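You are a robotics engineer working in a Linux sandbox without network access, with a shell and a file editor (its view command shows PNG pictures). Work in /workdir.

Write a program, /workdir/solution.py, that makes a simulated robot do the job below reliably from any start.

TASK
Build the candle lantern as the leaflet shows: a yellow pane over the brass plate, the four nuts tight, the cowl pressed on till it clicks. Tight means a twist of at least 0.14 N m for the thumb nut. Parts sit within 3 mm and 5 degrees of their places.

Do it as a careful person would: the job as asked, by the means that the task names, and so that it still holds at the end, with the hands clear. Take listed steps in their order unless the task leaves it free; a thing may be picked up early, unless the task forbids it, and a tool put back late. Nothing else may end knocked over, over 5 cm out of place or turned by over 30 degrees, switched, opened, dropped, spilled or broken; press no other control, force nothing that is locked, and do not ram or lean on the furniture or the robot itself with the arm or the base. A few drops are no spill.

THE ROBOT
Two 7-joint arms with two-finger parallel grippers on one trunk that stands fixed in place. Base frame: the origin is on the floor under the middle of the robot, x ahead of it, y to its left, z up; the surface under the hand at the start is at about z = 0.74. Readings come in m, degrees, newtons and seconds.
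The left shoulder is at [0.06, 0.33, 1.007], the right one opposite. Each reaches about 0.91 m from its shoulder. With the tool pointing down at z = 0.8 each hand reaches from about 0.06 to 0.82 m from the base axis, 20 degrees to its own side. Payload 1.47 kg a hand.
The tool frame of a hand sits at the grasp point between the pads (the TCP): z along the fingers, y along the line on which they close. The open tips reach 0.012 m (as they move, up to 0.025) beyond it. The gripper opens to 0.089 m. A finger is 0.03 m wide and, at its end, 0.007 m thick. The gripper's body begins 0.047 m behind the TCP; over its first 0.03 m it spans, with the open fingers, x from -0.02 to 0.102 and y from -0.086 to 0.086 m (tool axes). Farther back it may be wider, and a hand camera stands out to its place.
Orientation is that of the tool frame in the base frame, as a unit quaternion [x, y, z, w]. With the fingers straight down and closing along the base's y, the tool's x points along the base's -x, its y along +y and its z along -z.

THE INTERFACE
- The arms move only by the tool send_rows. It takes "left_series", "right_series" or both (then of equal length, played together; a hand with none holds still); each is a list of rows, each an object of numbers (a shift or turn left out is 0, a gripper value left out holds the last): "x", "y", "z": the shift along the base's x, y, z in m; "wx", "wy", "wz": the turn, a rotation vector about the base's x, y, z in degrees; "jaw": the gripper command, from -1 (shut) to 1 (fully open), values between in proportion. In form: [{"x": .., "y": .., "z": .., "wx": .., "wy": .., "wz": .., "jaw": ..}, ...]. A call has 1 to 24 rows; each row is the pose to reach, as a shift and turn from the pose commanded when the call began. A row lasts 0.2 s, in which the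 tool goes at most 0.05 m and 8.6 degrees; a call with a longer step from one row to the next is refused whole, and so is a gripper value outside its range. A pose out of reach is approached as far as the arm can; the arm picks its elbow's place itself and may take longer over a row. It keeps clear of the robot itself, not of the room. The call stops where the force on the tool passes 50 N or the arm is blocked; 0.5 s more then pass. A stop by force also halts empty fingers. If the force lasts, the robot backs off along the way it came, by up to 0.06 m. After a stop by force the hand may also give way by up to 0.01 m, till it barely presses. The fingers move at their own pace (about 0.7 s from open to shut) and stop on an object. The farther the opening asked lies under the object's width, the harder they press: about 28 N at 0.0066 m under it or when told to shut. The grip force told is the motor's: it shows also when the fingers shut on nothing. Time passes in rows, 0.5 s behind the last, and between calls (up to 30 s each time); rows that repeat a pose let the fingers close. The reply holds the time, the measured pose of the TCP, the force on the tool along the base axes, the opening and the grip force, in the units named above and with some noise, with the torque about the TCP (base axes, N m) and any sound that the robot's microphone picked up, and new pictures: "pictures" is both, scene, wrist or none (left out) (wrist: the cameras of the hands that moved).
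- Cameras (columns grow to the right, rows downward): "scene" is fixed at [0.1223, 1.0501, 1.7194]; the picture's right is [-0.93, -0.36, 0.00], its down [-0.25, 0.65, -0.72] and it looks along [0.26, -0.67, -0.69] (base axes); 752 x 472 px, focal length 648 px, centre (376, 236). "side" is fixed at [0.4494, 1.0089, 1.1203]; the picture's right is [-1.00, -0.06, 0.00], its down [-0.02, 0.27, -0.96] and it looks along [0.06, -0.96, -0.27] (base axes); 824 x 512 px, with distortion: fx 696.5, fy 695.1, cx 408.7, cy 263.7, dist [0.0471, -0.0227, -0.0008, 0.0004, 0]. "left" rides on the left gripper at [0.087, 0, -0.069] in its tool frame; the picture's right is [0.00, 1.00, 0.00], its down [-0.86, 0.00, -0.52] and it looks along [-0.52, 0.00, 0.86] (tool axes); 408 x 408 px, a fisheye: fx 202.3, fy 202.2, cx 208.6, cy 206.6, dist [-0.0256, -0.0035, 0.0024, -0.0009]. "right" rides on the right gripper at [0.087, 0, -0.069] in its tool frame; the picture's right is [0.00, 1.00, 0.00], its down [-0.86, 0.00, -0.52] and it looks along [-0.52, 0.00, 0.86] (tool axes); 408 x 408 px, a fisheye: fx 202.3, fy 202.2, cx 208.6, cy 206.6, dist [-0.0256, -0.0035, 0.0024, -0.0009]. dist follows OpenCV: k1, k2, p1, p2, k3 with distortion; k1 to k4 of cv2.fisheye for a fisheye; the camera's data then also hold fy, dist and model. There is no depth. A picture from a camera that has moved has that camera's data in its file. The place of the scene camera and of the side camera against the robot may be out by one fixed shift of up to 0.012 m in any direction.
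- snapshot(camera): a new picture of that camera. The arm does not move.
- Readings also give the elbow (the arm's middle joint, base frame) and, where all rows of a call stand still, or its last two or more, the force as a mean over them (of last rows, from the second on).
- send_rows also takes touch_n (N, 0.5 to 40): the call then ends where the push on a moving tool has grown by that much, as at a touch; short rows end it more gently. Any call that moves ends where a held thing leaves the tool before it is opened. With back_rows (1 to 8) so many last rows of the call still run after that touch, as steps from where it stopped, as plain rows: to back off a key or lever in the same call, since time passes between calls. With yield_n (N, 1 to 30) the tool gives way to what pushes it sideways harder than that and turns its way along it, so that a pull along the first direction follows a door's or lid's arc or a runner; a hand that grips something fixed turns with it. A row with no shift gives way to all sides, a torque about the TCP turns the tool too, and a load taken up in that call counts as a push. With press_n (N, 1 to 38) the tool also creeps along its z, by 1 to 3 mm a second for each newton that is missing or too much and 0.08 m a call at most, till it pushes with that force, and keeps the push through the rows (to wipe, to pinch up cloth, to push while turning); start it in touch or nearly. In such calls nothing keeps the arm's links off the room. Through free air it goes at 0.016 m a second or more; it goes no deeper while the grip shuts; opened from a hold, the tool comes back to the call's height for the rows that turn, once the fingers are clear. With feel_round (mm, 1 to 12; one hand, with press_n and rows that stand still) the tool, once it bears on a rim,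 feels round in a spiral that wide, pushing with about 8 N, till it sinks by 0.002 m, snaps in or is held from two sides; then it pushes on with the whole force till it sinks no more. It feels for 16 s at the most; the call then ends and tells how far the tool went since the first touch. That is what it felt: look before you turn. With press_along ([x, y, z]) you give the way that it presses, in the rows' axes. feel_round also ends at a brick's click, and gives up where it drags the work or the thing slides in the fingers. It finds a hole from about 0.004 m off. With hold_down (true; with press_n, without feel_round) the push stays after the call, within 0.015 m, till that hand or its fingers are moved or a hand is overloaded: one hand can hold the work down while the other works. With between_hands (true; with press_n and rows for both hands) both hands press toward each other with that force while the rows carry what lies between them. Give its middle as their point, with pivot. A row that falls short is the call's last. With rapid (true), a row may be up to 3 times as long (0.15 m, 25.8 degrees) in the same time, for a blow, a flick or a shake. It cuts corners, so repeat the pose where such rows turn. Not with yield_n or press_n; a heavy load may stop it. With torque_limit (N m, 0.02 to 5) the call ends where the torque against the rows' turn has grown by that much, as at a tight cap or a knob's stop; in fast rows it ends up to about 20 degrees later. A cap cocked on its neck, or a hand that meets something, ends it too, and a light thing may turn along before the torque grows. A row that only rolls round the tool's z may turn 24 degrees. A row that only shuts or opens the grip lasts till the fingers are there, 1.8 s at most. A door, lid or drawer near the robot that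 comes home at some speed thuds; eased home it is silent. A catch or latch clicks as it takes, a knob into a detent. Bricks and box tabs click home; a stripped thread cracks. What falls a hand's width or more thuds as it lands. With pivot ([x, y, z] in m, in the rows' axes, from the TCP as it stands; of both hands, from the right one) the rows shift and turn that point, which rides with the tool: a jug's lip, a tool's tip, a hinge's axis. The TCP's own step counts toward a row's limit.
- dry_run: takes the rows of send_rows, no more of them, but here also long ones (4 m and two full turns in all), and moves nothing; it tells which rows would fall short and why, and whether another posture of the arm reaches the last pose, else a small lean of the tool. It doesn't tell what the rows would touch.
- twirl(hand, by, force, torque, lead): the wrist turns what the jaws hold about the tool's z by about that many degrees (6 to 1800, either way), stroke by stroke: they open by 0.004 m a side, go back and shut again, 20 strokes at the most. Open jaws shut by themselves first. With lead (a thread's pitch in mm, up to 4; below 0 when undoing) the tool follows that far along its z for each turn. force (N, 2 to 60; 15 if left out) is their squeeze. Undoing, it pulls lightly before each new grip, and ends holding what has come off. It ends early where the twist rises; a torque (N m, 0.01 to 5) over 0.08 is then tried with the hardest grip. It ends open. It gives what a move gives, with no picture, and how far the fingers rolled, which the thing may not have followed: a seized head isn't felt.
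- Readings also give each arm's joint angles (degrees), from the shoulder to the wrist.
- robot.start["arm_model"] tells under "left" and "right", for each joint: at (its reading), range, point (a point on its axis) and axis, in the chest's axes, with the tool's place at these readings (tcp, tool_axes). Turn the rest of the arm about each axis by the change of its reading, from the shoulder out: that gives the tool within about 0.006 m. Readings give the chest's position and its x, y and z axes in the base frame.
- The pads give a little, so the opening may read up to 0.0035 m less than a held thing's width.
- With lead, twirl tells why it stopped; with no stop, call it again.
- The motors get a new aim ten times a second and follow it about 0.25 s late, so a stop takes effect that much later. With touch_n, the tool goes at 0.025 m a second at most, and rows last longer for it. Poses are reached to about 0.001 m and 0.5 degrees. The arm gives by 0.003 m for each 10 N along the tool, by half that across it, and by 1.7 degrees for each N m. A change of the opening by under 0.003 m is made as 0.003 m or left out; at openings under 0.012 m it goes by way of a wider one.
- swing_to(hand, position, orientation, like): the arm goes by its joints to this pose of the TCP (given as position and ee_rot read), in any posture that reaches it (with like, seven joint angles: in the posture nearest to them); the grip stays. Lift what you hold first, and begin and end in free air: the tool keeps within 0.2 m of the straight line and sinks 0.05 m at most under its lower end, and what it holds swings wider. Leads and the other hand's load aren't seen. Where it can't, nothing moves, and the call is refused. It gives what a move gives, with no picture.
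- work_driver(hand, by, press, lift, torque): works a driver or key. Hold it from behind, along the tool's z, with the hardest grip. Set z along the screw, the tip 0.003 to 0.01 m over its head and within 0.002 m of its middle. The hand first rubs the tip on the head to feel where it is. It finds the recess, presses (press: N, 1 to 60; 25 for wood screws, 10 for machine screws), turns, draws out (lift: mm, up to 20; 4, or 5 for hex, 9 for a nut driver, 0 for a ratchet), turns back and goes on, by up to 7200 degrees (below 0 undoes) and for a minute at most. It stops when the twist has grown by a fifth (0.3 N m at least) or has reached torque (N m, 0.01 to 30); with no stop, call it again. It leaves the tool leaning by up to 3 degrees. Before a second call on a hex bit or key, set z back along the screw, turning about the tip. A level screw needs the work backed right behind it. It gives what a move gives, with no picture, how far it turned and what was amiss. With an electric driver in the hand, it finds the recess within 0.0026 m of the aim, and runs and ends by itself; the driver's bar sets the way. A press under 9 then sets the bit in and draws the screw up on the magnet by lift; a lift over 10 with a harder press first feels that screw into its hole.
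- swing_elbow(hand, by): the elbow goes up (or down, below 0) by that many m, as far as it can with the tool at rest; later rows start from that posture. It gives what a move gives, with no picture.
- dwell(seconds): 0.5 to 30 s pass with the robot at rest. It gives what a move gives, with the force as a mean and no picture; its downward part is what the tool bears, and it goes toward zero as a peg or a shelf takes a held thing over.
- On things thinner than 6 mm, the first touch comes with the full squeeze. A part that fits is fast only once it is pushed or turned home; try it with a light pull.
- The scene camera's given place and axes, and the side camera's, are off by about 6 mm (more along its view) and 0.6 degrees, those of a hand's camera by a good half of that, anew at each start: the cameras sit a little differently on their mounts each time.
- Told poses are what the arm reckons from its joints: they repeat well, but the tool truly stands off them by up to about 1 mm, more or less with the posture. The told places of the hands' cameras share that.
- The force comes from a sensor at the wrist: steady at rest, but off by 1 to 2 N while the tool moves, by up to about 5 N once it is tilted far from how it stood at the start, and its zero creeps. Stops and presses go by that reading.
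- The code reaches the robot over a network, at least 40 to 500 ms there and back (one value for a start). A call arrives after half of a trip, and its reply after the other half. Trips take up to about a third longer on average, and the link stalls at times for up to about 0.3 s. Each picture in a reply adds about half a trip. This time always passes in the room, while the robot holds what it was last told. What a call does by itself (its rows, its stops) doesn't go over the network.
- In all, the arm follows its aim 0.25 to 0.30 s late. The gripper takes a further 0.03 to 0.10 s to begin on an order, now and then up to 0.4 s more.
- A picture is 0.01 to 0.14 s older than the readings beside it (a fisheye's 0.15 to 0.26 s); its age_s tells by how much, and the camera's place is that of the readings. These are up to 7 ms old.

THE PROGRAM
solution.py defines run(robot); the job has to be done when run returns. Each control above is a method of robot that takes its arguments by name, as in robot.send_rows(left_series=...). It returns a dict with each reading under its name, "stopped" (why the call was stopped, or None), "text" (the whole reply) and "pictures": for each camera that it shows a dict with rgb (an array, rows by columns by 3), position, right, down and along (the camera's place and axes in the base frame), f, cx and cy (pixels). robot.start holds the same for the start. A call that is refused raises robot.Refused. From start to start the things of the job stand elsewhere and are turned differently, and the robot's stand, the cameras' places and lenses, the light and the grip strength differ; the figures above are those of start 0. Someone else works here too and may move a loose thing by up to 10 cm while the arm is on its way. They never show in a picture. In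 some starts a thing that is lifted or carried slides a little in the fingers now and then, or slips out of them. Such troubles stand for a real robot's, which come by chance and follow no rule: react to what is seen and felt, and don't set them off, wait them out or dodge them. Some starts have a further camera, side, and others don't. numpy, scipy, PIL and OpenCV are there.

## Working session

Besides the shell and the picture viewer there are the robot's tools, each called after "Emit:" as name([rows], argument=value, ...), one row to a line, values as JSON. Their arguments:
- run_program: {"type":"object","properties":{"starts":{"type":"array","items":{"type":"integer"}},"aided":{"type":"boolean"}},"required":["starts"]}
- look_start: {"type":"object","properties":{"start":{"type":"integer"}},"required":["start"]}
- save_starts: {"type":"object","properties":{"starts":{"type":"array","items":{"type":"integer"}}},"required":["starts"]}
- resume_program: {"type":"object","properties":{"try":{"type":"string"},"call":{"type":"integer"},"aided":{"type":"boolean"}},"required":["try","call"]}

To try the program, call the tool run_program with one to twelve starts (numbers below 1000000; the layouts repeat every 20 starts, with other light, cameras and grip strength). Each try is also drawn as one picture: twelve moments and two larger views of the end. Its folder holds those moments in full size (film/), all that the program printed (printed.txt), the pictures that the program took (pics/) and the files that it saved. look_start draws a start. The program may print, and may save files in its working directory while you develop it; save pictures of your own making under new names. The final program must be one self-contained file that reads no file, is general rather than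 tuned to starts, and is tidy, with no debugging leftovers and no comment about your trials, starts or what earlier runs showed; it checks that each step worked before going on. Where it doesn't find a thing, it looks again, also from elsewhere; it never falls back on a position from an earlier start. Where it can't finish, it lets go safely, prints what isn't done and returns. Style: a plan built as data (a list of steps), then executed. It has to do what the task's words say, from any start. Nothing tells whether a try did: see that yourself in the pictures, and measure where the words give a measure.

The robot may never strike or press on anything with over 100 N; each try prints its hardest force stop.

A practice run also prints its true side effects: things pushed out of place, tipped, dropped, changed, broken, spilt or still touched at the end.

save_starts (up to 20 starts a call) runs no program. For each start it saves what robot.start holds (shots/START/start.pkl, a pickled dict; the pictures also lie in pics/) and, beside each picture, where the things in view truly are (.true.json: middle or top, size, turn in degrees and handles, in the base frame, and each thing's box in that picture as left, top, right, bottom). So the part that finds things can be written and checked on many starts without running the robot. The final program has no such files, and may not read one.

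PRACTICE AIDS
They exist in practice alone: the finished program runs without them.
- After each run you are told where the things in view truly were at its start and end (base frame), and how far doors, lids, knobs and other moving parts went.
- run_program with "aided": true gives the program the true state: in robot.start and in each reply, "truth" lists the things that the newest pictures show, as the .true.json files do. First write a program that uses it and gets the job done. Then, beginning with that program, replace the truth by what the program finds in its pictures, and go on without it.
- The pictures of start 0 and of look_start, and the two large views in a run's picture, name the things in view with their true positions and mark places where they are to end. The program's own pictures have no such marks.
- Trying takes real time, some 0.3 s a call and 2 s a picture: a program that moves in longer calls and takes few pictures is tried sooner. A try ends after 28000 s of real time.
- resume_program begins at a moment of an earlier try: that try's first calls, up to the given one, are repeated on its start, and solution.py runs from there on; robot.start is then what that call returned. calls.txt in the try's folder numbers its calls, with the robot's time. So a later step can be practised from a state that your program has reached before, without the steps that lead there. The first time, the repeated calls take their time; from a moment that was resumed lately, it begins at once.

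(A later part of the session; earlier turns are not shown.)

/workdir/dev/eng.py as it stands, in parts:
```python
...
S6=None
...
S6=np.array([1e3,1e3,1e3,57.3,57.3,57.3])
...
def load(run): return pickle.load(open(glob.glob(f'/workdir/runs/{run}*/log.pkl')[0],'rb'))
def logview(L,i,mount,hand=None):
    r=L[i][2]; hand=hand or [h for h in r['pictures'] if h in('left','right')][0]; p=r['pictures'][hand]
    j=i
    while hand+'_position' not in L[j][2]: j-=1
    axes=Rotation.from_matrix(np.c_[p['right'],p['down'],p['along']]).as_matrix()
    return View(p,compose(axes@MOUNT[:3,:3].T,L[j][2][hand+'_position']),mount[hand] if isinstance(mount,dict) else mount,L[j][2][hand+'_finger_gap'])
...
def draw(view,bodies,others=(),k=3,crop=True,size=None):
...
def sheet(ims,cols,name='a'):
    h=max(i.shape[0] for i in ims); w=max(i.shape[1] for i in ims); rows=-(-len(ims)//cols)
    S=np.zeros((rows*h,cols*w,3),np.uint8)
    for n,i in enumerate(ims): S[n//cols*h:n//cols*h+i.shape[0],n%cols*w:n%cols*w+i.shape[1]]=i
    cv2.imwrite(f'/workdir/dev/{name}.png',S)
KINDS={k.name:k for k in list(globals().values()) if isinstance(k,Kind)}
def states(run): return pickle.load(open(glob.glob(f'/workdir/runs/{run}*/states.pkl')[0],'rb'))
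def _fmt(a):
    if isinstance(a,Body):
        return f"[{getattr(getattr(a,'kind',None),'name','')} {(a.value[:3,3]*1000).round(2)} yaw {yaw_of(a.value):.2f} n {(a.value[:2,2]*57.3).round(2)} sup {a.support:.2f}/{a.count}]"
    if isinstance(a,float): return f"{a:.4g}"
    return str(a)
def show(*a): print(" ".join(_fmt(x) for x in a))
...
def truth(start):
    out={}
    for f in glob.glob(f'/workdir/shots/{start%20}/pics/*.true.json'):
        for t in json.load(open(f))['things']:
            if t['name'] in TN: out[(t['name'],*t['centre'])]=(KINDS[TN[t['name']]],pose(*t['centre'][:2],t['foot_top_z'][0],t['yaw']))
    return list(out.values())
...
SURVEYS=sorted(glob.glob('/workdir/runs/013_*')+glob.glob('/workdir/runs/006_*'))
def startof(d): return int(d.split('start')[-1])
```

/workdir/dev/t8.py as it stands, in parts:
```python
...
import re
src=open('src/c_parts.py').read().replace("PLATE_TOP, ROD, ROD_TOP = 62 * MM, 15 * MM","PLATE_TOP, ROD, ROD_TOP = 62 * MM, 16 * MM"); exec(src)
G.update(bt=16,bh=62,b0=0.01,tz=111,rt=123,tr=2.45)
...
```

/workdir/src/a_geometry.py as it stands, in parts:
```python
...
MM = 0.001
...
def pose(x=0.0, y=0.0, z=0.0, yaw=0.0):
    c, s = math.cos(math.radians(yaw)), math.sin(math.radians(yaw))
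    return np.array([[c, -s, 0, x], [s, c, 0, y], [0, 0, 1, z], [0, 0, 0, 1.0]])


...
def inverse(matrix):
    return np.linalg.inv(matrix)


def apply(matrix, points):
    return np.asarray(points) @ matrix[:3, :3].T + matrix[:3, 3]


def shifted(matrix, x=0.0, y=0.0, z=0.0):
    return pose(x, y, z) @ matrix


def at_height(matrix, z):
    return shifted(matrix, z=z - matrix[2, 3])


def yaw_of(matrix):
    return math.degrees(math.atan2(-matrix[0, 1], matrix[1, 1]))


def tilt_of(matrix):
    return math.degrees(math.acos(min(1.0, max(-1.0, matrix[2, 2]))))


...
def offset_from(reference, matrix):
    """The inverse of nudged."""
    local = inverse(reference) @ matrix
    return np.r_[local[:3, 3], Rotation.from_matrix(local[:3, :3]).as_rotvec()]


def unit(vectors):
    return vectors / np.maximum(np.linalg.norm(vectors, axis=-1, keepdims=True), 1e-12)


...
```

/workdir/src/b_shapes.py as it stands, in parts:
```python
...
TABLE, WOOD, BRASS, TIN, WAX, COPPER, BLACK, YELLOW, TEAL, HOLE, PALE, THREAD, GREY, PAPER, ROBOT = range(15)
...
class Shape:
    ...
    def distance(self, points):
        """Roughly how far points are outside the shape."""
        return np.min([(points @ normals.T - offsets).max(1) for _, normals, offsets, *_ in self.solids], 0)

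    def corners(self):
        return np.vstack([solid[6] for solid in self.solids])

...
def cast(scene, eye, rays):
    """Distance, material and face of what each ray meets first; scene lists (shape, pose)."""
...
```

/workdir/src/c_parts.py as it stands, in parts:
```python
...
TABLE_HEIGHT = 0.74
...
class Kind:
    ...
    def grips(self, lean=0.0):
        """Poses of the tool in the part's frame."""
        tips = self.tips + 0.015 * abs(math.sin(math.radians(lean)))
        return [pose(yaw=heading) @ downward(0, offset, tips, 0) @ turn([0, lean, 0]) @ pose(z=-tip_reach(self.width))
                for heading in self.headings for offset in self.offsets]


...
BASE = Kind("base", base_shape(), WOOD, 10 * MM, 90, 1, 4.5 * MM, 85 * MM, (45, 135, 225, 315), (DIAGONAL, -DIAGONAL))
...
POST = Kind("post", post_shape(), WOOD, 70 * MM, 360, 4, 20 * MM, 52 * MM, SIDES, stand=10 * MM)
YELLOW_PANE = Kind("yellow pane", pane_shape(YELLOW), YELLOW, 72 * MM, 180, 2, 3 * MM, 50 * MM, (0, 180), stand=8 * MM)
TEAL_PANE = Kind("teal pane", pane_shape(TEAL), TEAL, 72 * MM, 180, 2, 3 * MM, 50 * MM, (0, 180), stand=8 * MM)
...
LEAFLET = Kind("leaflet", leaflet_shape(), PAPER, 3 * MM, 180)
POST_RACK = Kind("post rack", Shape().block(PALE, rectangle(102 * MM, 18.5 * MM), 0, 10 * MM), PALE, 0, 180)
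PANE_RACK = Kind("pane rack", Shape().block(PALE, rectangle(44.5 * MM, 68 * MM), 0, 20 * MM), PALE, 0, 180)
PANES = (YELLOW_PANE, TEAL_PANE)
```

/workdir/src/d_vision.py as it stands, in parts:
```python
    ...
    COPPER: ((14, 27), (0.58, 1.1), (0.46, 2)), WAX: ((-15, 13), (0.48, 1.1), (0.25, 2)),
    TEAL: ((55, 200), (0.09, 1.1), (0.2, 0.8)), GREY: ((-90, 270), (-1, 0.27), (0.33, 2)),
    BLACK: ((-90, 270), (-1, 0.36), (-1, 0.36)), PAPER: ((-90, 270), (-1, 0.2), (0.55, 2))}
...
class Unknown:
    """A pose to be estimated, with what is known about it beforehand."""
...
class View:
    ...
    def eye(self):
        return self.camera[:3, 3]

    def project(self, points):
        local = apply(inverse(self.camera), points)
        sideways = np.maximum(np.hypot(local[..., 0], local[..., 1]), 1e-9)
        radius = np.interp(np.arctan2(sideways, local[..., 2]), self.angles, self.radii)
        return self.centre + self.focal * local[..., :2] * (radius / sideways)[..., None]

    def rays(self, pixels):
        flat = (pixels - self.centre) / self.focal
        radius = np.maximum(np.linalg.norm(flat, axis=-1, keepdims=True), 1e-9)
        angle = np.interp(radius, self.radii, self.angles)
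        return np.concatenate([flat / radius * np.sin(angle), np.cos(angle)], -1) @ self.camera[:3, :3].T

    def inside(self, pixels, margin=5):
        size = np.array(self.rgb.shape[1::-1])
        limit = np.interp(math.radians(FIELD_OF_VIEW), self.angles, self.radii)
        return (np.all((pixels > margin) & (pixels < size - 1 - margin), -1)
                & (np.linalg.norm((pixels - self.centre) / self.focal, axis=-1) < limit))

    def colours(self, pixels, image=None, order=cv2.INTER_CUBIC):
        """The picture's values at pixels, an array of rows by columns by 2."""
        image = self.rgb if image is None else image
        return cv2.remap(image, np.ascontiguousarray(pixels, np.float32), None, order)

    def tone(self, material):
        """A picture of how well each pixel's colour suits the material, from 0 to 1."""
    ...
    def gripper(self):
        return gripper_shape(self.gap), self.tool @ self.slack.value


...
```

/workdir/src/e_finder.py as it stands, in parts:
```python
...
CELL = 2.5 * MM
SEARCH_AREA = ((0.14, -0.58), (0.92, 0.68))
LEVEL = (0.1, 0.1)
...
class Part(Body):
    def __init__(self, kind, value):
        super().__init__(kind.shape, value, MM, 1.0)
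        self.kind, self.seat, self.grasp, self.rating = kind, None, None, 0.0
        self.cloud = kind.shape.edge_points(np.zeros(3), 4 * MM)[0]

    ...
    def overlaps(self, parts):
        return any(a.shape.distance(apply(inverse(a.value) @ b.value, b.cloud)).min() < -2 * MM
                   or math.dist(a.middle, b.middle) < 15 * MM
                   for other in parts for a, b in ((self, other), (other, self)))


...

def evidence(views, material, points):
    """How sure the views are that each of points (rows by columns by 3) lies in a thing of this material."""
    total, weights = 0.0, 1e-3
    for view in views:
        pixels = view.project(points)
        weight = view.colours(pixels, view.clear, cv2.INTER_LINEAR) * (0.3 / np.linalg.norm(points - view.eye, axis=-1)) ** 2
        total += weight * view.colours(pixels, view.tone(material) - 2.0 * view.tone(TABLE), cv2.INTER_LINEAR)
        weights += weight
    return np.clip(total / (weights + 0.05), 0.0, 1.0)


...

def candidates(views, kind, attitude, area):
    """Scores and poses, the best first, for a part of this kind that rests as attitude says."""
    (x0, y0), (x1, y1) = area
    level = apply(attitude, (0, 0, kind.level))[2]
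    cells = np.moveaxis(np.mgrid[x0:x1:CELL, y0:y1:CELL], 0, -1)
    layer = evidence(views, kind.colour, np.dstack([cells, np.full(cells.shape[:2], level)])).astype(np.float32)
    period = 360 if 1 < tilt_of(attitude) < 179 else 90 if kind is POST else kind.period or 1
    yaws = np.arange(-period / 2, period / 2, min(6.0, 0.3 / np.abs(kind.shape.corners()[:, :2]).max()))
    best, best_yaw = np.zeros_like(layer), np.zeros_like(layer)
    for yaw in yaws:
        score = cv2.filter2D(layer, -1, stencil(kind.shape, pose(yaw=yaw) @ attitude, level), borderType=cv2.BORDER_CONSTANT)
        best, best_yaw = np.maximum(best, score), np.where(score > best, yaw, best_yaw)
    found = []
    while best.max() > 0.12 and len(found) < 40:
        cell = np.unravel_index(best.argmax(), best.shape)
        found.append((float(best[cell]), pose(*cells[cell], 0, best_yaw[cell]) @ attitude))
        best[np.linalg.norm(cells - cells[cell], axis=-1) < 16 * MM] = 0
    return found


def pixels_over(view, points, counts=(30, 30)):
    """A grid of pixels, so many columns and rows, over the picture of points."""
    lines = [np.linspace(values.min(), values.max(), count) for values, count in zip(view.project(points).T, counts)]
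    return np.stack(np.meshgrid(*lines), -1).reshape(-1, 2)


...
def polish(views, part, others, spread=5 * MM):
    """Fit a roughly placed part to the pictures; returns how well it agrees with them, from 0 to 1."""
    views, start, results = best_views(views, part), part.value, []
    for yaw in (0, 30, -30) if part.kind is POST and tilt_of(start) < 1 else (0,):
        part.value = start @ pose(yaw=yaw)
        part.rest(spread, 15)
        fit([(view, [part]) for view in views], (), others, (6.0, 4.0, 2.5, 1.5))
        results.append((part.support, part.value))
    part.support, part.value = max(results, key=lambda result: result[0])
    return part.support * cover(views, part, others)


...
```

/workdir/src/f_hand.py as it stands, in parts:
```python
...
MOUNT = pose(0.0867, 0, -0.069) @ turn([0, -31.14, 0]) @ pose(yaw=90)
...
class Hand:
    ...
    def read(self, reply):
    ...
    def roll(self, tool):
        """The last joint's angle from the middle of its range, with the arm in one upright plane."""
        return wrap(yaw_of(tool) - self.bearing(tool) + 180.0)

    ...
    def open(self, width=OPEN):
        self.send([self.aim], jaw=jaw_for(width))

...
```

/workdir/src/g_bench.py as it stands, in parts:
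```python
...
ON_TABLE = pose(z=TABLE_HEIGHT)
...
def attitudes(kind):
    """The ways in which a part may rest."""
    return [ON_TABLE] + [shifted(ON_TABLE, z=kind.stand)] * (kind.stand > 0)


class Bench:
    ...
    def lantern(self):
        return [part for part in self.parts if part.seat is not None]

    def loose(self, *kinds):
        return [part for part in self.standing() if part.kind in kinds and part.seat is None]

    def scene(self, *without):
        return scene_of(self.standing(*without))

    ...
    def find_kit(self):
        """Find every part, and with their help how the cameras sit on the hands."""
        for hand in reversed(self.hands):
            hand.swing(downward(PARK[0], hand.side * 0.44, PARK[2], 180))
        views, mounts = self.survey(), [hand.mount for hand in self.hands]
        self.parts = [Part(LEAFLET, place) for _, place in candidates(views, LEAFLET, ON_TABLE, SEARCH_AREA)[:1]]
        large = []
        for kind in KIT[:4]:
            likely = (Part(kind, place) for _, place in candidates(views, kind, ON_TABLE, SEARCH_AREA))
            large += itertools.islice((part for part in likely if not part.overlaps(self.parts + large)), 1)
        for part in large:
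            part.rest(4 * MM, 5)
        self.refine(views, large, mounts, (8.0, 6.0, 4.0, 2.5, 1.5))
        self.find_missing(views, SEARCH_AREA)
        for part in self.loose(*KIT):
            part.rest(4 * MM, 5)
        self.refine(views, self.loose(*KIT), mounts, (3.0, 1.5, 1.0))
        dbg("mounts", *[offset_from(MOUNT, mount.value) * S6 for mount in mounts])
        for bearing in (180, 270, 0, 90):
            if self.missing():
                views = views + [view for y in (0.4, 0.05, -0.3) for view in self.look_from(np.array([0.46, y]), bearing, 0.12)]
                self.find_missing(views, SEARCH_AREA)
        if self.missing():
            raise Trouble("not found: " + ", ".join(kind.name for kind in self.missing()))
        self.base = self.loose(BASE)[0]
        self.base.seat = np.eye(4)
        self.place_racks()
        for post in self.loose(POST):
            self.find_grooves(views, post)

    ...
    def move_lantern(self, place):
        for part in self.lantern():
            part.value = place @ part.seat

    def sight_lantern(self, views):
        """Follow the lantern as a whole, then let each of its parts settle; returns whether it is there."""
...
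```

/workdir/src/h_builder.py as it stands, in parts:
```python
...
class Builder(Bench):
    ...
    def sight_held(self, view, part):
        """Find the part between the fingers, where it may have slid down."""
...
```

```bash
cd /workdir && cat > dev/t21.py <<'E'
exec(open('/workdir/dev/eng.py').read())
out={}
for run in ('014_start40','014_start42','014_start43','011'):
  L=load(run)
  for i in range(2,len(L)):
    k,kw,r=L[i]
    if k!='send_rows' or 'touch_n' not in kw or L[i-1][0]!='send_rows': continue
    h=[x for x in kw if 'series' in x][0].split('_')[0]; rows=kw[h+'_series']; prev=L[i-1][1].get(h+'_series')
    if not prev: continue
    d=(np.array(r[h+'_position'])-L[i-1][2][h+'_position'])*1000
    p=np.array(r[h+'_position'][:2])-[0.06,0.33*(1 if h=='left' else -1)]; u=p/np.linalg.norm(p)
    key=('touch' if r['stopped'] else 'free','short' if -d[2]<12 else 'long',h)
    out.setdefault(key,[]).append([d[:2]@u,d[:2]@[-u[1],u[0]],rows[-1]['x']*1000,rows[-1]['y']*1000])
for k,v in sorted(out.items()):
    v=np.array(v); print(k,len(v),'radial/tangential mean',v.mean(0)[:2],'sd',v.std(0)[:2],'cmd',np.abs(v[:,2:]).max())
E
python dev/t21.py; cat dev/run2.py | head -30; cut -c1-200 runs/010_start0/printed.txt | head -20
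```

```text
('free', 'long', 'left') 119 radial/tangential mean [-0.04 -0.  ] sd [0.41 0.4 ] cmd 0.0
('free', 'long', 'right') 35 radial/tangential mean [-0.05 -0.07] sd [0.4  0.39] cmd 0.0
('free', 'short', 'left') 4 radial/tangential mean [ 0.2  -0.05] sd [0.09 0.07] cmd 0.0
('touch', 'long', 'left') 32 radial/tangential mean [0.04 0.01] sd [0.28 0.25] cmd 0.0
('touch', 'long', 'right') 6 radial/tangential mean [0.25 0.01] sd [0.17 0.28] cmd 0.0
('touch', 'short', 'left') 81 radial/tangential mean [0.19 0.02] sd [0.3  0.26] cmd 0.0
('touch', 'short', 'right') 47 radial/tangential mean [0.08 0.04] sd [0.23 0.21] cmd 0.0

def run(robot):
    h=Hand(robot,'left'); G=downward(0.5,0.3,0.96,170); h.swing(G); cmd=np.zeros(6)
    def go(tag,*pts,**kw):
        nonlocal cmd
        rows=[dict(zip(("x","y","z","wx","wy","wz"),((np.r_[p,np.zeros(6-len(p))]-cmd)*[1e-3,1e-3,1e-3,1,1,1]).tolist())) for p in pts]
        h.read(robot.send_rows(left_series=rows,**kw)); cmd=np.r_[pts[-1],np.zeros(6-len(pts[-1]))]
        s,r=difference(h.tool,G); dbg(tag,cmd[:3],(s*1000-cmd[:3]).round(1),(r-cmd[3:]).round(1),h.joints)
    for i in range(3): go('hold',(0,0,0),(0,0,0))
    for i in range(5): go('updown10',(0,0,10),(0,0,0),(0,0,0))
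    for i in range(4): go('updown3',(0,0,3),(0,0,0),(0,0,0))
    for i in range(1,9): go('down1',(0,0,-i))
    for i in range(1,9): go('x.3',(0.3*i,0,-8))
    for i in range(1,7): go('y.3',(2.4,0.3*i,-8))
    for i in range(1,5): go('down4slow',*[(2.4,1.8,-8-4*i+k) for k in (3,2,1,0)],touch_n=3)
    for i in range(1,7): go('rot.2',(2.4,1.8,-24,0.2*i,0,0))
calls 45 real 15 cpu 0
```

```bash
cd /workdir && cat > dev/t22.py <<'E'
exec(open('/workdir/dev/eng.py').read())
def builder(run,k):
    S=states(run)[k]; b=Builder.__new__(Builder); b.parts=[]
    for n,v,seat in S['parts']: p=Part(KINDS[n],v); p.seat=seat; b.parts.append(p)
    b.base=next(p for p in b.parts if p.kind is BASE); return b,{h:Unknown(m[0],4*MM,0.4) for h,m in zip(('left','right'),S['hands'])}
if __name__=='__main__':
  ims=[]
  for run,k,i in (('014_start43',3,133),('014_start43',2,85),('014_start40',2,100)):
    L=load(run); b,M=builder(run,k); v=logview(L,i,M); dbg=show
    b.parts=[p for p in b.parts if p.seat is not None]
    p=Part(POST,np.eye(4)); p.held=True; p.grasp=inverse(POST.grips()[0]); dbg=lambda *a:None; b.sight_held(v,p); dbg=show
    b.move_lantern(pose(*b.base.value[:2,3],0.74,yaw_of(b.base.value))); b.sight_lantern([v]); show(offset_from(np.eye(4),v.slack.value)*S6)
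    im=draw(v,b.lantern()+[p],k=6,crop=False); c=(v.project(b.base.middle+[0,0,0.04])*6).astype(int)
    ims.append(cv2.resize(im[max(c[1]-480,0):c[1]+480,max(c[0]-480,0):c[0]+480],(640,640)))
  sheet(ims[:2],2)
E
python dev/t22.py
```

```text
lantern [base [596.79  32.16 740.13] yaw 120.70 n [-0.06 -0.03] sup 0.68/474] 0.73
[ 0.05  0.03  0.01  0.    0.   -0.01]
lantern [base [596.16  32.22 740.17] yaw 121.17 n [-0.07 -0.08] sup 0.70/584] 0.71
[-0.02  0.01  0.24 -0.   -0.03  0.  ]
lantern [base [506.58 210.05 740.06] yaw 100.91 n [-0.   -0.04] sup 0.84/634] 0.85
[-0.04  0.04  0.11 -0.01  0.    0.02]
```

View /workdir/dev/a.png

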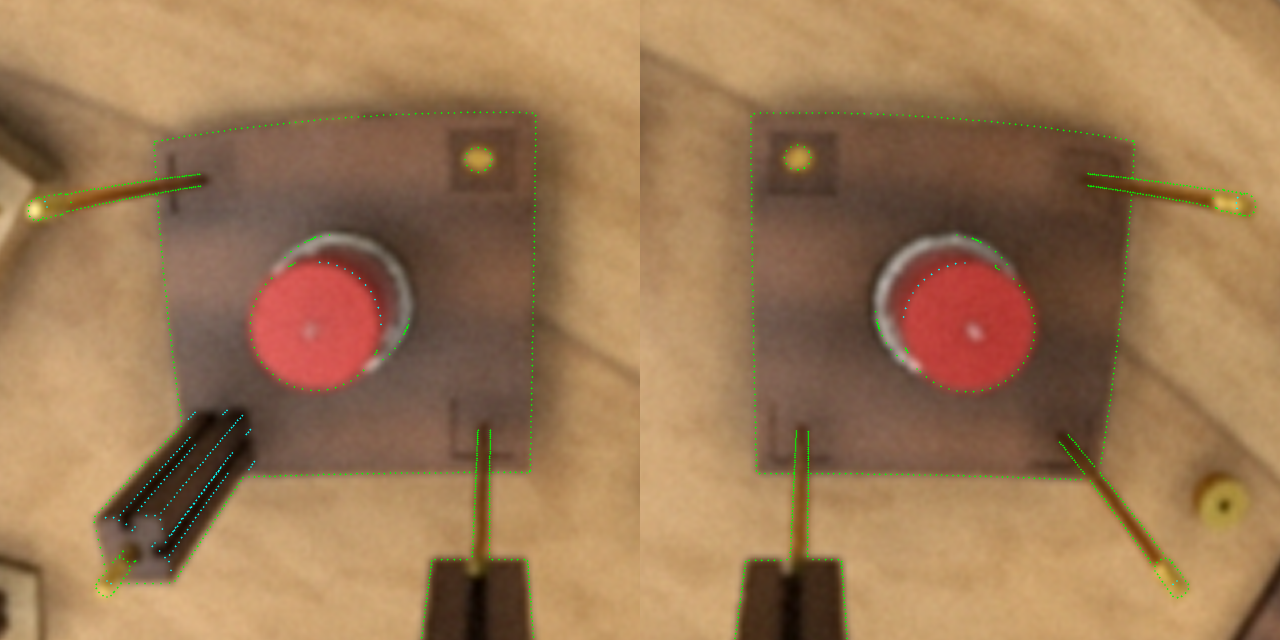

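```bash
cd /workdir && cat > dev/t23.py <<'E'
__name__='x'; exec(open('/workdir/dev/t22.py').read())
for run,k,ids in (('014_start40',8,[279,283,285,287]),('014_start40',0,[4,6,8,10]),('014_start42',0,[4,6,8,10]),('014_start43',0,[4,6,8,10]),('014_start41',0,[4,6,8,10])):
    L=load(run); b,M=builder(run,k)
    ids=[next(j for j in range(i,999) if L[j][0]=='snapshot') for i in ids]
    for K in PANES:
      H=[]
      for i in ids:
        v=logview(L,i,M); hsv=cv2.cvtColor(np.maximum(v.rgb,1)/255,cv2.COLOR_RGB2HSV)
        for p in b.loose(K):
            px=pixels_over(v,apply(p.value,p.shape.corners())); rays=v.rays(px)
            d,m,_=cast([(p.shape,p.value)],v.eye,rays); seen=v.inside(px)&(m==K.colour)&(d<cast([v.gripper(),*b.scene(p)],v.eye,rays)[0])
            H.append(np.c_[hsv[px[seen,1].round().astype(int),px[seen,0].round().astype(int)],v.colours(px[None],v.tone(K.colour),cv2.INTER_LINEAR)[0,seen]])
      if H: H=np.vstack(H); print(run[-2:],k,K.name,len(H),'h',np.percentile(H[:,0],[10,30,50,70,90]).round(),'s',np.percentile(H[:,1],[10,30,50,90]),'v',np.percentile(H[:,2],[10,50,90]),'tone',H[:,3].mean().round(2))
E
python dev/t23.py
```

```text
40 8 teal pane 3021 h [ 39.  52. 105. 159. 176.] s [0.18 0.24 0.32 0.46] v [0.26 0.39 0.52] tone 0.67
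40 0 yellow pane 2433 h [34. 36. 38. 39. 40.] s [0.53 0.67 0.74 0.86] v [0.5  0.64 0.72] tone 0.83
40 0 teal pane 2582 h [ 44.  67. 146. 174. 179.] s [0.18 0.26 0.32 0.5 ] v [0.33 0.39 0.48] tone 0.75
42 0 yellow pane 3224 h [36. 37. 38. 39. 41.] s [0.56 0.63 0.69 0.84] v [0.54 0.67 0.77] tone 0.89
42 0 teal pane 3376 h [ 45.  61. 100. 150. 179.] s [0.15 0.19 0.23 0.49] v [0.32 0.44 0.62] tone 0.74
43 0 yellow pane 2244 h [35. 37. 39. 40. 42.] s [0.54 0.64 0.76 0.85] v [0.52 0.63 0.71] tone 0.86
43 0 teal pane 1901 h [ 47.  86. 171. 180. 181.] s [0.19 0.28 0.39 0.55] v [0.33 0.38 0.47] tone 0.81
41 0 yellow pane 1316 h [34. 37. 40. 42. 43.] s [0.44 0.54 0.64 0.85] v [0.53 0.64 0.75] tone 0.64
41 0 teal pane 1539 h [ 46.  83. 144. 172. 182.] s [0.15 0.21 0.27 0.53] v [0.37 0.41 0.5 ] tone 0.81
```

```bash
cd /workdir && python - <<'E'
p='src/d_vision.py'; s=open(p).read()
s=s.replace("TEAL: ((55, 200), (0.09, 1.1), (0.2, 0.8))","TEAL: ((44, 200), (0.09, 0.62), (0.2, 0.7))")
open(p,'w').write(s)
p='src/e_finder.py'; s=open(p).read()
s=s.replace("""    for yaw in (0, 30, -30) if part.kind is POST and tilt_of(start) < 1 else (0,):
        part.value = start @ pose(yaw=yaw)
""","""    starts = [start]
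    if part.kind is POST and tilt_of(start) < 1:    # it may stand in its rack or beside it
        starts = [at_height(start @ pose(yaw=yaw), TABLE_HEIGHT + z) for yaw in (0, 30, -30) for z in (POST.stand, 0.0)]
    for part.value in starts:
""")
open(p,'w').write(s)
p='src/g_bench.py'; s=open(p).read()
s=s.replace("""    return [ON_TABLE] + [shifted(ON_TABLE, z=kind.stand)] * (kind.stand > 0)""","""    return [shifted(ON_TABLE, z=kind.stand)]""")
open(p,'w').write(s)
E
cat > dev/t17.py <<'E'
exec(open('/workdir/dev/eng.py').read())
import multiprocessing as mp
cv2.setNumThreads(1)
def one(d):
    global dbg
    L=pickle.load(open(d+'/log.pkl','rb')); M={h:Unknown(MOUNT,4*MM,0.4) for h in('left','right')}
    V=[logview(L,i,M) for i in range(1,min(len(L),40)) if L[i][0]=='snapshot'][:8]; log=[]; dbg=lambda *a: log.append(" ".join(_fmt(x) for x in a))
    class H:
        side=1
        def __init__(s,m): s.mount=m; s.held=None
        def swing(s,g): pass
    b=Bench.__new__(Bench); b.hands=[H(m) for m in M.values()]; b.survey=lambda:V; b.look_from=lambda *a:[]; b.parts=[]; b.overview=V; t=time.time()
    try: b.find_kit(); msg=''
    except Trouble as e: msg=str(e)
    bad=[]; worst=0
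    for K,T in truth(startof(d)):
        P=[p for p in b.parts if p.kind is K]; e=min([math.dist(p.value[:3,3],T[:3,3]) for p in P]+[9])*1000; 
        if e>4: bad.append(f"{K.name} {e:.0f}")
        else: worst=max(worst,e)
    low=min((p.rating,p.kind.name) for p in b.parts if p.rating)
    return f"{startof(d)} {time.time()-t:.0f}s worst {worst:.1f} low {low[0]:.2f} {low[1]} {msg} {bad or ''} "+(' | '.join(l[10:] for l in log[:10] if 'pane' in l) if bad or len(sys.argv)>1 else '')
D=SURVEYS+sorted(glob.glob('/workdir/runs/014_*'))
if len(sys.argv)>1: D=[d for a in sys.argv[1:] for d in sorted(glob.glob(f'/workdir/runs/{a}*'))]
with mp.Pool(2) as pool:
    for r in pool.imap(one,D): print(r,flush=True)
E
OMP_NUM_THREADS=1 OPENBLAS_NUM_THREADS=1 python dev/t17.py
```

```text
1 18s worst 1.4 low 0.27 yellow pane not found: frame ['base 205', 'yellow pane 104', 'frame 9000'] teal pane 0.37 0.30 0.12x 0.14x 0.11x 0.02x 0.00x 0.07x | yellow pane 0.63 0.27 0.43x 0.16x 0.13x 0.04x 0.19x 0.04x 0.04x
10 13s worst 3.0 low 0.34 teal pane  ['dish 5'] teal pane 0.68 0.34 0.34x 0.64x 0.02x 0.02x 0.21x 0.15x 0.03x | yellow pane 0.56 0.36 0.33x 0.36x 0.20x 0.14x 0.13x 0.11x 0.09x
14 12s worst 1.4 low 0.43 teal pane   
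17 13s worst 2.3 low 0.33 yellow pane   
3 14s worst 1.6 low 0.44 yellow pane   
8 19s worst 2.5 low 0.35 teal pane not found: frame ['frame 9000'] teal pane 0.62 0.35 0.28x 0.20x 0.42x 0.34x 0.01x 0.07x 0.02x | yellow pane 0.58 0.51 0.30x 0.26x 0.19x 0.18x 0.18x 0.11x 0.09x
20 17s worst 1.3 low 0.39 yellow pane not found: teal pane ['teal pane 36'] teal pane 0.44 0.00x 0.00x 0.00x 0.00x 0.00x 0.00x 0.08x | yellow pane 0.52 0.39 0.21x 0.51x 0.19x 0.09x 0.17x 0.11x
22 15s worst 2.0 low 0.40 teal pane   
24 18s worst 1.0 low 0.30 base not found: frame ['base 213', 'frame 9000'] teal pane 0.46 0.31 0.14x 0.22x 0.30x 0.16x 0.19x 0.08x | yellow pane 0.63 0.44 0.21x 0.30x 0.28x 0.24x 0.10x 0.12x 0.12x
25 14s worst 1.3 low 0.41 teal pane   
26 15s worst 1.8 low 0.42 teal pane   
27 14s worst 0.9 low 0.44 teal pane   
29 15s worst 1.7 low 0.38 teal pane   
31 15s worst 0.9 low 0.49 teal pane   
32 17s worst 2.3 low 0.34 yellow pane not found: teal pane ['teal pane 9000', 'teal pane 9000'] teal pane 0.01x 0.01x 0.01x 0.08x 0.02x 0.01x 0.09x 0.01x | yellow pane 0.34 0.34 0.10x 0.13x 0.05x 0.13x 0.08x 0.05x
33 15s worst 1.3 low 0.35 teal pane   
40 15s worst 1.1 low 0.42 teal pane   
41 17s worst 2.9 low 0.24 yellow pane  ['yellow pane 103'] teal pane 0.45 0.33 0.30x 0.31x 0.22x 0.11x 0.23x 0.12x | yellow pane 0.52 0.24 0.25x 0.14x 0.29x 0.06x 0.10x 0.05x
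42 16s worst 1.7 low 0.43 yellow pane   
43 16s worst 1.6 low 0.40 teal pane   
```

```bash
cd /workdir && cat > dev/ortho.py <<'E'
def ortho(V,parts,z=0.745,res=0.002,area=((0.14,-0.55),(1.0,0.62))):
    cells=np.moveaxis(np.mgrid[area[0][0]:area[1][0]:res,area[0][1]:area[1][1]:res],0,-1); P=np.dstack([cells,np.full(cells.shape[:2],z)]); T=0;W=1e-6
    for v in V:
        px=v.project(P); w=v.colours(px,v.clear,cv2.INTER_LINEAR)*(0.3/np.linalg.norm(P-v.eye,axis=-1))**10; T=T+w[...,None]*v.colours(px); W=W+w
    im=np.ascontiguousarray((T/W[...,None]).clip(0,255).astype(np.uint8)[:,:,::-1])
    for p in parts:
        c=apply(p.value,p.shape.corners())
        if p.kind is LEAFLET: c=c[:4]
        q=((c[:,:2]-area[0])/res)[:,::-1].astype(np.int32); cv2.polylines(im,[cv2.convexHull(q)],True,(0,255,0),1); cv2.putText(im,p.kind.name[:2],tuple(int(a) for a in q.mean(0)),0,0.4,(255,0,0),1)
    return im
E
python - <<'E'
s=open('/workdir/dev/t17.py').read()
s=s.replace("import multiprocessing","exec(open('/workdir/dev/ortho.py').read())\nimport multiprocessing")
s=s.replace("    low=min(","    cv2.imwrite(f'/tmp/o{startof(d)}.png',ortho(V,b.parts))\n    low=min(")
open('/workdir/dev/t17.py','w').write(s)
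E
OMP_NUM_THREADS=1 OPENBLAS_NUM_THREADS=1 python dev/t17.py 006_start1/ 006_start8 013_start20 013_start24 013_start32 014_start41 >/dev/null; python - <<'E'
import cv2,numpy as np
I=[cv2.imread(f'/tmp/o{i}.png') for i in (1,8,20,24,32,41)]
cv2.imwrite('/workdir/dev/a.png',np.vstack([np.hstack(I[:2]),np.hstack(I[2:4]),np.hstack(I[4:])]))
E
```

```text
multiprocessing.pool.RemoteTraceback: 
"""
Traceback (most recent call last):
  File "/workdir/dev/t17.py", line 7, in one
    L=pickle.load(open(d+'/log.pkl','rb')); M={h:Unknown(MOUNT,4*MM,0.4) for h in('left','right')}
                  ~~~~^^^^^^^^^^^^^^^^^^^
NotADirectoryError: [Errno 20] Not a directory: '/workdir/runs/006_start1/calls.txt/log.pkl'
"""

The above exception was the direct cause of the following exception:

Traceback (most recent call last):
  File "/workdir/dev/t17.py", line 27, in <module>
    for r in pool.imap(one,D): print(r,flush=True)
             ~~~~~~~~~^^^^^^^
NotADirectoryError: [Errno 20] Not a directory: '/workdir/runs/006_start1/calls.txt/log.pkl'
[ WARN:0@0.011] global loadsave.cpp:275 findDecoder imread_('/tmp/o1.png'): can't open/read file: check file path/integrity
[ WARN:0@0.011] global loadsave.cpp:275 findDecoder imread_('/tmp/o8.png'): can't open/read file: check file path/integrity
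[ WARN:0@0.011] global loadsave.cpp:275 findDecoder imread_('/tmp/o20.png'): can't open/read file: check file path/integrity
[ WARN:0@0.011] global loadsave.cpp:275 findDecoder imread_('/tmp/o24.png'): can't open/read file: check file path/integrity
[ WARN:0@0.011] global loadsave.cpp:275 findDecoder imread_('/tmp/o32.png'): can't open/read file: check file path/integrity
[ WARN:0@0.011] global loadsave.cpp:275 findDecoder imread_('/tmp/o41.png'): can't open/read file: check file path/integrity
Traceback (most recent call last):
  File "<stdin>", line 3, in <module>
cv2.error: OpenCV(4.12.0) :-1: error: (-5:Bad argument) in function 'imwrite'
> Overload resolution failed:
>  - img data type = object is not supported
>  - Expected Ptr<cv::UMat> for argument 'img'
```

View /workdir/dev/a.png

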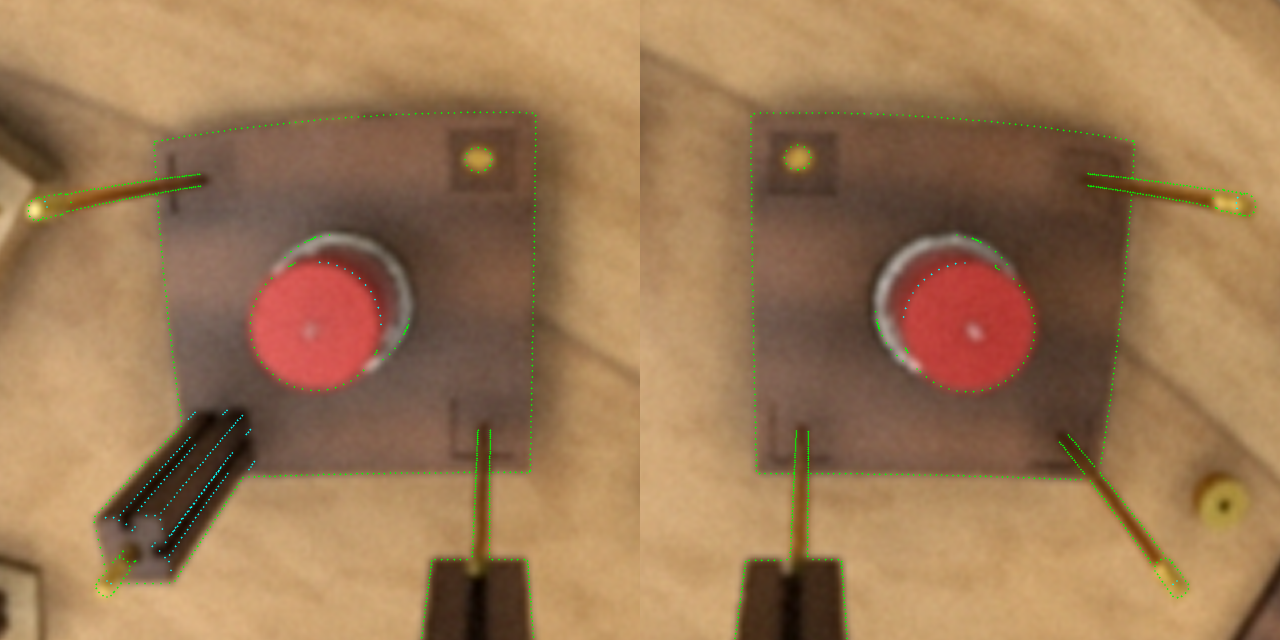

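```bash
cd /workdir && python - <<'E'
s=open('/workdir/dev/t17.py').read()
s=s.replace("D=[d for a in sys.argv[1:] for d in sorted(glob.glob(f'/workdir/runs/{a}*'))]","D=[d for a in sys.argv[1:] for d in sorted(glob.glob('/workdir/runs/0*_start*')) if (str(startof(d))==a or d.split('/')[-1].startswith(a+'_')) and d.split('/')[-1][:3] not in('015','016')]")
open('/workdir/dev/t17.py','w').write(s)
E
cat > dev/os.py <<'E'
import cv2,numpy as np,sys
I=[cv2.imread(f'/tmp/o{i}.png') for i in sys.argv[1:]]
if len(I)%2: I.append(I[0]*0)
cv2.imwrite('/workdir/dev/a.png',np.vstack([np.hstack(I[k:k+2]) for k in range(0,len(I),2)]))
E
mv dev/os.py dev/osheet.py
export OMP_NUM_THREADS=1 OPENBLAS_NUM_THREADS=1; python dev/t17.py 1 8 20 24 32 41 >/dev/null; python dev/osheet.py 1 8 20 24 32 41
```

```text
(no output)
```

View /workdir/dev/a.png

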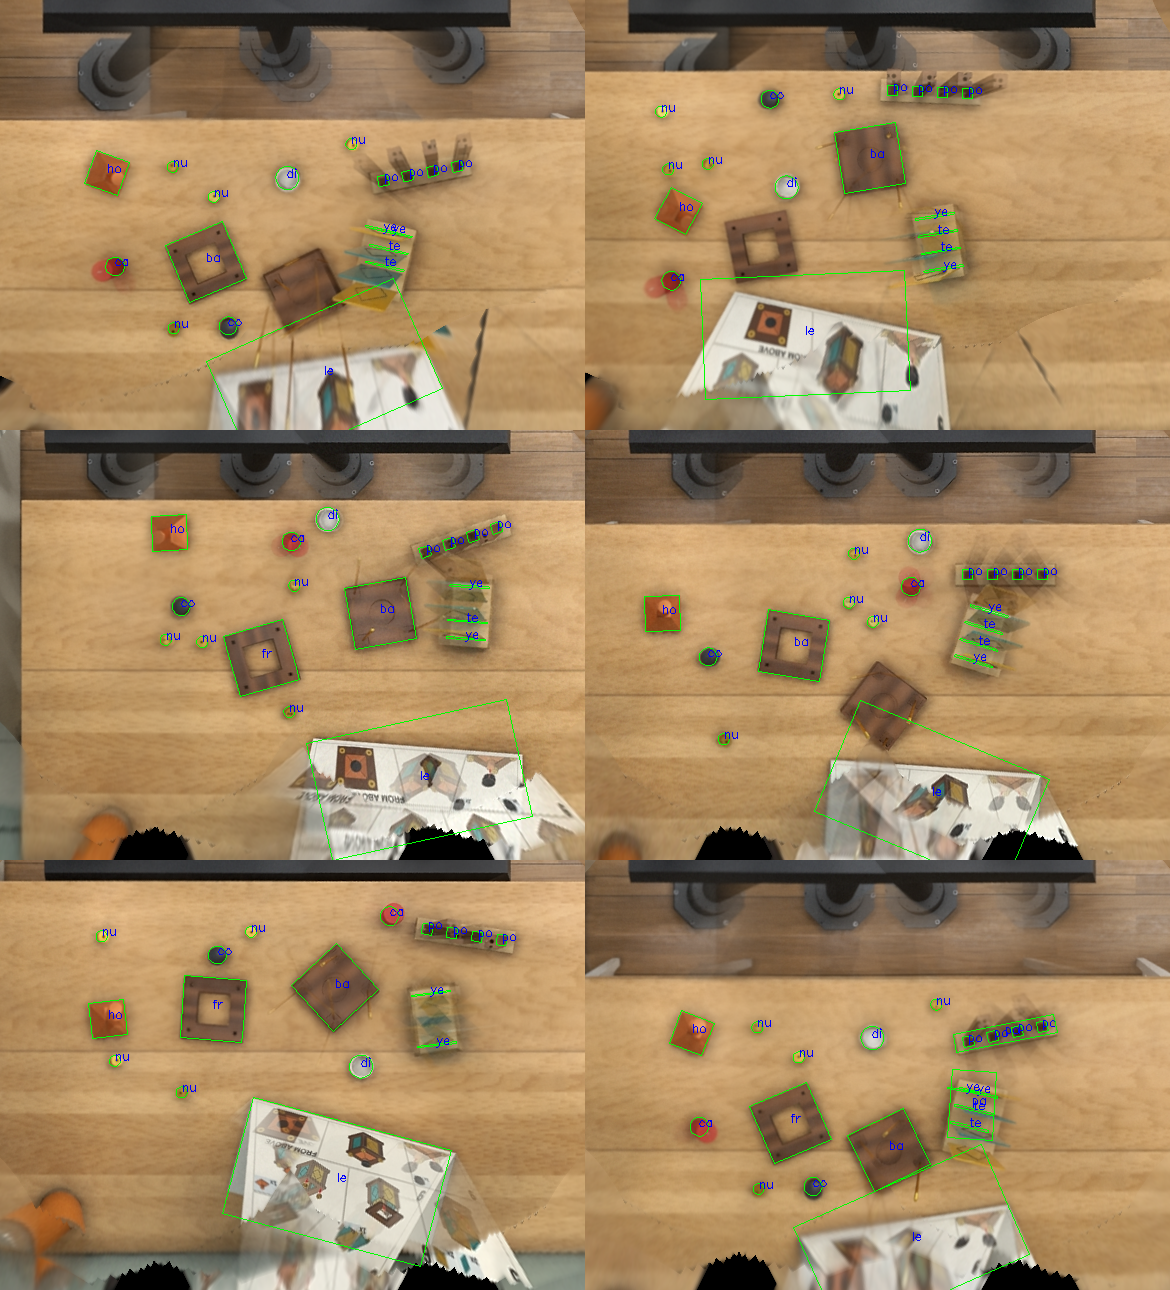

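```bash
cd /workdir && python - <<'E'
def sub(p,*pairs):
    s=open(p).read()
    for a,b in zip(pairs[::2],pairs[1::2]):
        assert a in s,(p,a[:70])
        s=s.replace(a,b)
    open(p,'w').write(s)
sub('src/d_vision.py',"TEAL: ((44, 200), (0.09, 0.62), (0.2, 0.7))","TEAL: ((55, 200), (0.09, 1.1), (0.2, 0.8))")
sub('src/c_parts.py','PANES = (YELLOW_PANE, TEAL_PANE)','PANES, RACKS = (YELLOW_PANE, TEAL_PANE), (POST_RACK, PANE_RACK)')
sub('src/e_finder.py',
"""        return any(a.shape.distance(apply(inverse(a.value) @ b.value, b.cloud)).min() < -2 * MM
                   or math.dist(a.middle, b.middle) < 15 * MM
                   for other in parts for a, b in ((self, other), (other, self)))
""","""        gaps = (a.shape.distance(apply(inverse(a.value) @ b.value, b.cloud))
                for other in parts if other.kind not in RACKS for a, b in ((self, other), (other, self)))
        return any(gap.min() < -2 * MM or np.mean(gap < 6 * MM) > 0.35 for gap in gaps)
""",
"self.kind, self.seat, self.grasp, self.rating = kind, None, None, 0.0","""self.kind, self.rating = kind, 0.0
        self.grasp = None       # its pose in the tool frame as it was picked up
        self.seat = None        # its pose in the base's frame, once it is on the lantern
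        self.fast = False       # screwed tight or clicked home""",
"""def candidates(views, kind, attitude, area):
    \"\"\"Scores and poses, the best first, for a part of this kind that rests as attitude says.\"\"\"
    (x0, y0), (x1, y1) = area
    level = apply(attitude, (0, 0, kind.level))[2]
    cells = np.moveaxis(np.mgrid[x0:x1:CELL, y0:y1:CELL], 0, -1)
    layer = evidence(views, kind.colour, np.dstack([cells, np.full(cells.shape[:2], level)])).astype(np.float32)
""","""def candidates(views, kind, attitude, area):
    \"\"\"Scores and poses, the best first, for a part of this kind that rests as attitude says.\"\"\"
    level = apply(attitude, (0, 0, kind.level))[2]
    cells, layer = evidence(views, kind.colour, area, level)
""",
"""def evidence(views, material, points):
    \"\"\"How sure the views are that each of points (rows by columns by 3) lies in a thing of this material.\"\"\"
    total, weights = 0.0, 1e-3
""","""def evidence(views, material, area, level):
    \"\"\"A grid over the area, and how sure the views are that at this level a cell lies in a thing of this material.\"\"\"
    (x0, y0), (x1, y1) = area
    cells = np.moveaxis(np.mgrid[x0:x1:CELL, y0:y1:CELL], 0, -1)
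    points, total, weights = np.dstack([cells, np.full(cells.shape[:2], level)]), 0.0, 1e-3
""",
"    return np.clip(total / (weights + 0.05), 0.0, 1.0)\n","""    return cells, np.clip(total / (weights + 0.05), 0.0, 1.0).astype(np.float32)


def find_leaflet(views):
    \"\"\"The leaflet, by the lower edge of the largest white patch; as a list that is empty if there is none.\"\"\"
    cells, layer = evidence(views, PAPER, LEAFLET_AREA, TABLE_HEIGHT + LEAFLET.level)
    labels, count = ndimage.label(layer > 0.5)
    patch = cells[labels == 1 + np.bincount(labels.ravel(), minlength=2)[1:].argmax()]
    if len(patch) * CELL ** 2 < 0.005:
        return []
    hull = cv2.approxPolyDP(cv2.convexHull(patch.astype(np.float32)), 2 * CELL, True)[:, 0].astype(float)
    start, end = max(zip(hull, np.roll(hull, -1, 0)), key=lambda edge: (edge[0] - edge[1])[1] * unit(edge[0] - edge[1])[1] ** 3)
    return [Part(LEAFLET, pose(*(start + end) / 2, TABLE_HEIGHT, math.degrees(math.atan2(*(start - end))) * -1))]
""",
"SEARCH_AREA = ((0.14, -0.58), (0.92, 0.68))","SEARCH_AREA, LEAFLET_AREA = ((0.14, -0.58), (0.92, 0.68)), ((0.45, -0.5), (1.0, 0.65))")
sub('src/g_bench.py',"self.parts = [Part(LEAFLET, place) for _, place in candidates(views, LEAFLET, ON_TABLE, SEARCH_AREA)[:1]]","self.parts = find_leaflet(views)")
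E
export OMP_NUM_THREADS=1 OPENBLAS_NUM_THREADS=1; python dev/t17.py; python dev/osheet.py 1 8 20 24 10 29
```

```text
1 14s worst 1.6 low 0.28 teal pane not found: frame ['base 205', 'frame 9000', 'nut 295'] teal pane 0.37 0.28 0.16x 0.11x 0.21x 0.07x 0.11x 0.13x | yellow pane 0.57 0.56
10 11s worst 2.9 low 0.29 teal pane  ['dish 444'] teal pane 0.67 0.29 0.13x 0.18x 0.02x 0.02x 0.01x 0.01x 0.01x | yellow pane 0.55 0.36 0.21x 0.14x 0.09x 0.06x 0.02x 0.06x 0.02x
14 10s worst 1.4 low 0.38 teal pane   
17 11s worst 2.3 low 0.35 yellow pane   
3 11s worst 1.6 low 0.40 teal pane   
8 13s worst 2.5 low 0.33 teal pane   
20 13s worst 1.3 low 0.37 teal pane   
22 14s worst 2.0 low 0.33 teal pane   
24 13s worst 1.0 low 0.31 teal pane   
25 12s worst 1.2 low 0.36 teal pane   
26 12s worst 1.8 low 0.35 teal pane   
27 13s worst 0.9 low 0.38 teal pane   
29 12s worst 1.7 low 0.36 teal pane   
31 12s worst 1.0 low 0.46 teal pane   
32 12s worst 2.3 low 0.41 yellow pane   
33 12s worst 1.2 low 0.29 teal pane   
40 12s worst 1.1 low 0.40 teal pane   
41 13s worst 2.9 low 0.26 teal pane   
42 13s worst 1.7 low 0.39 teal pane   
43 13s worst 1.6 low 0.36 teal pane   
```

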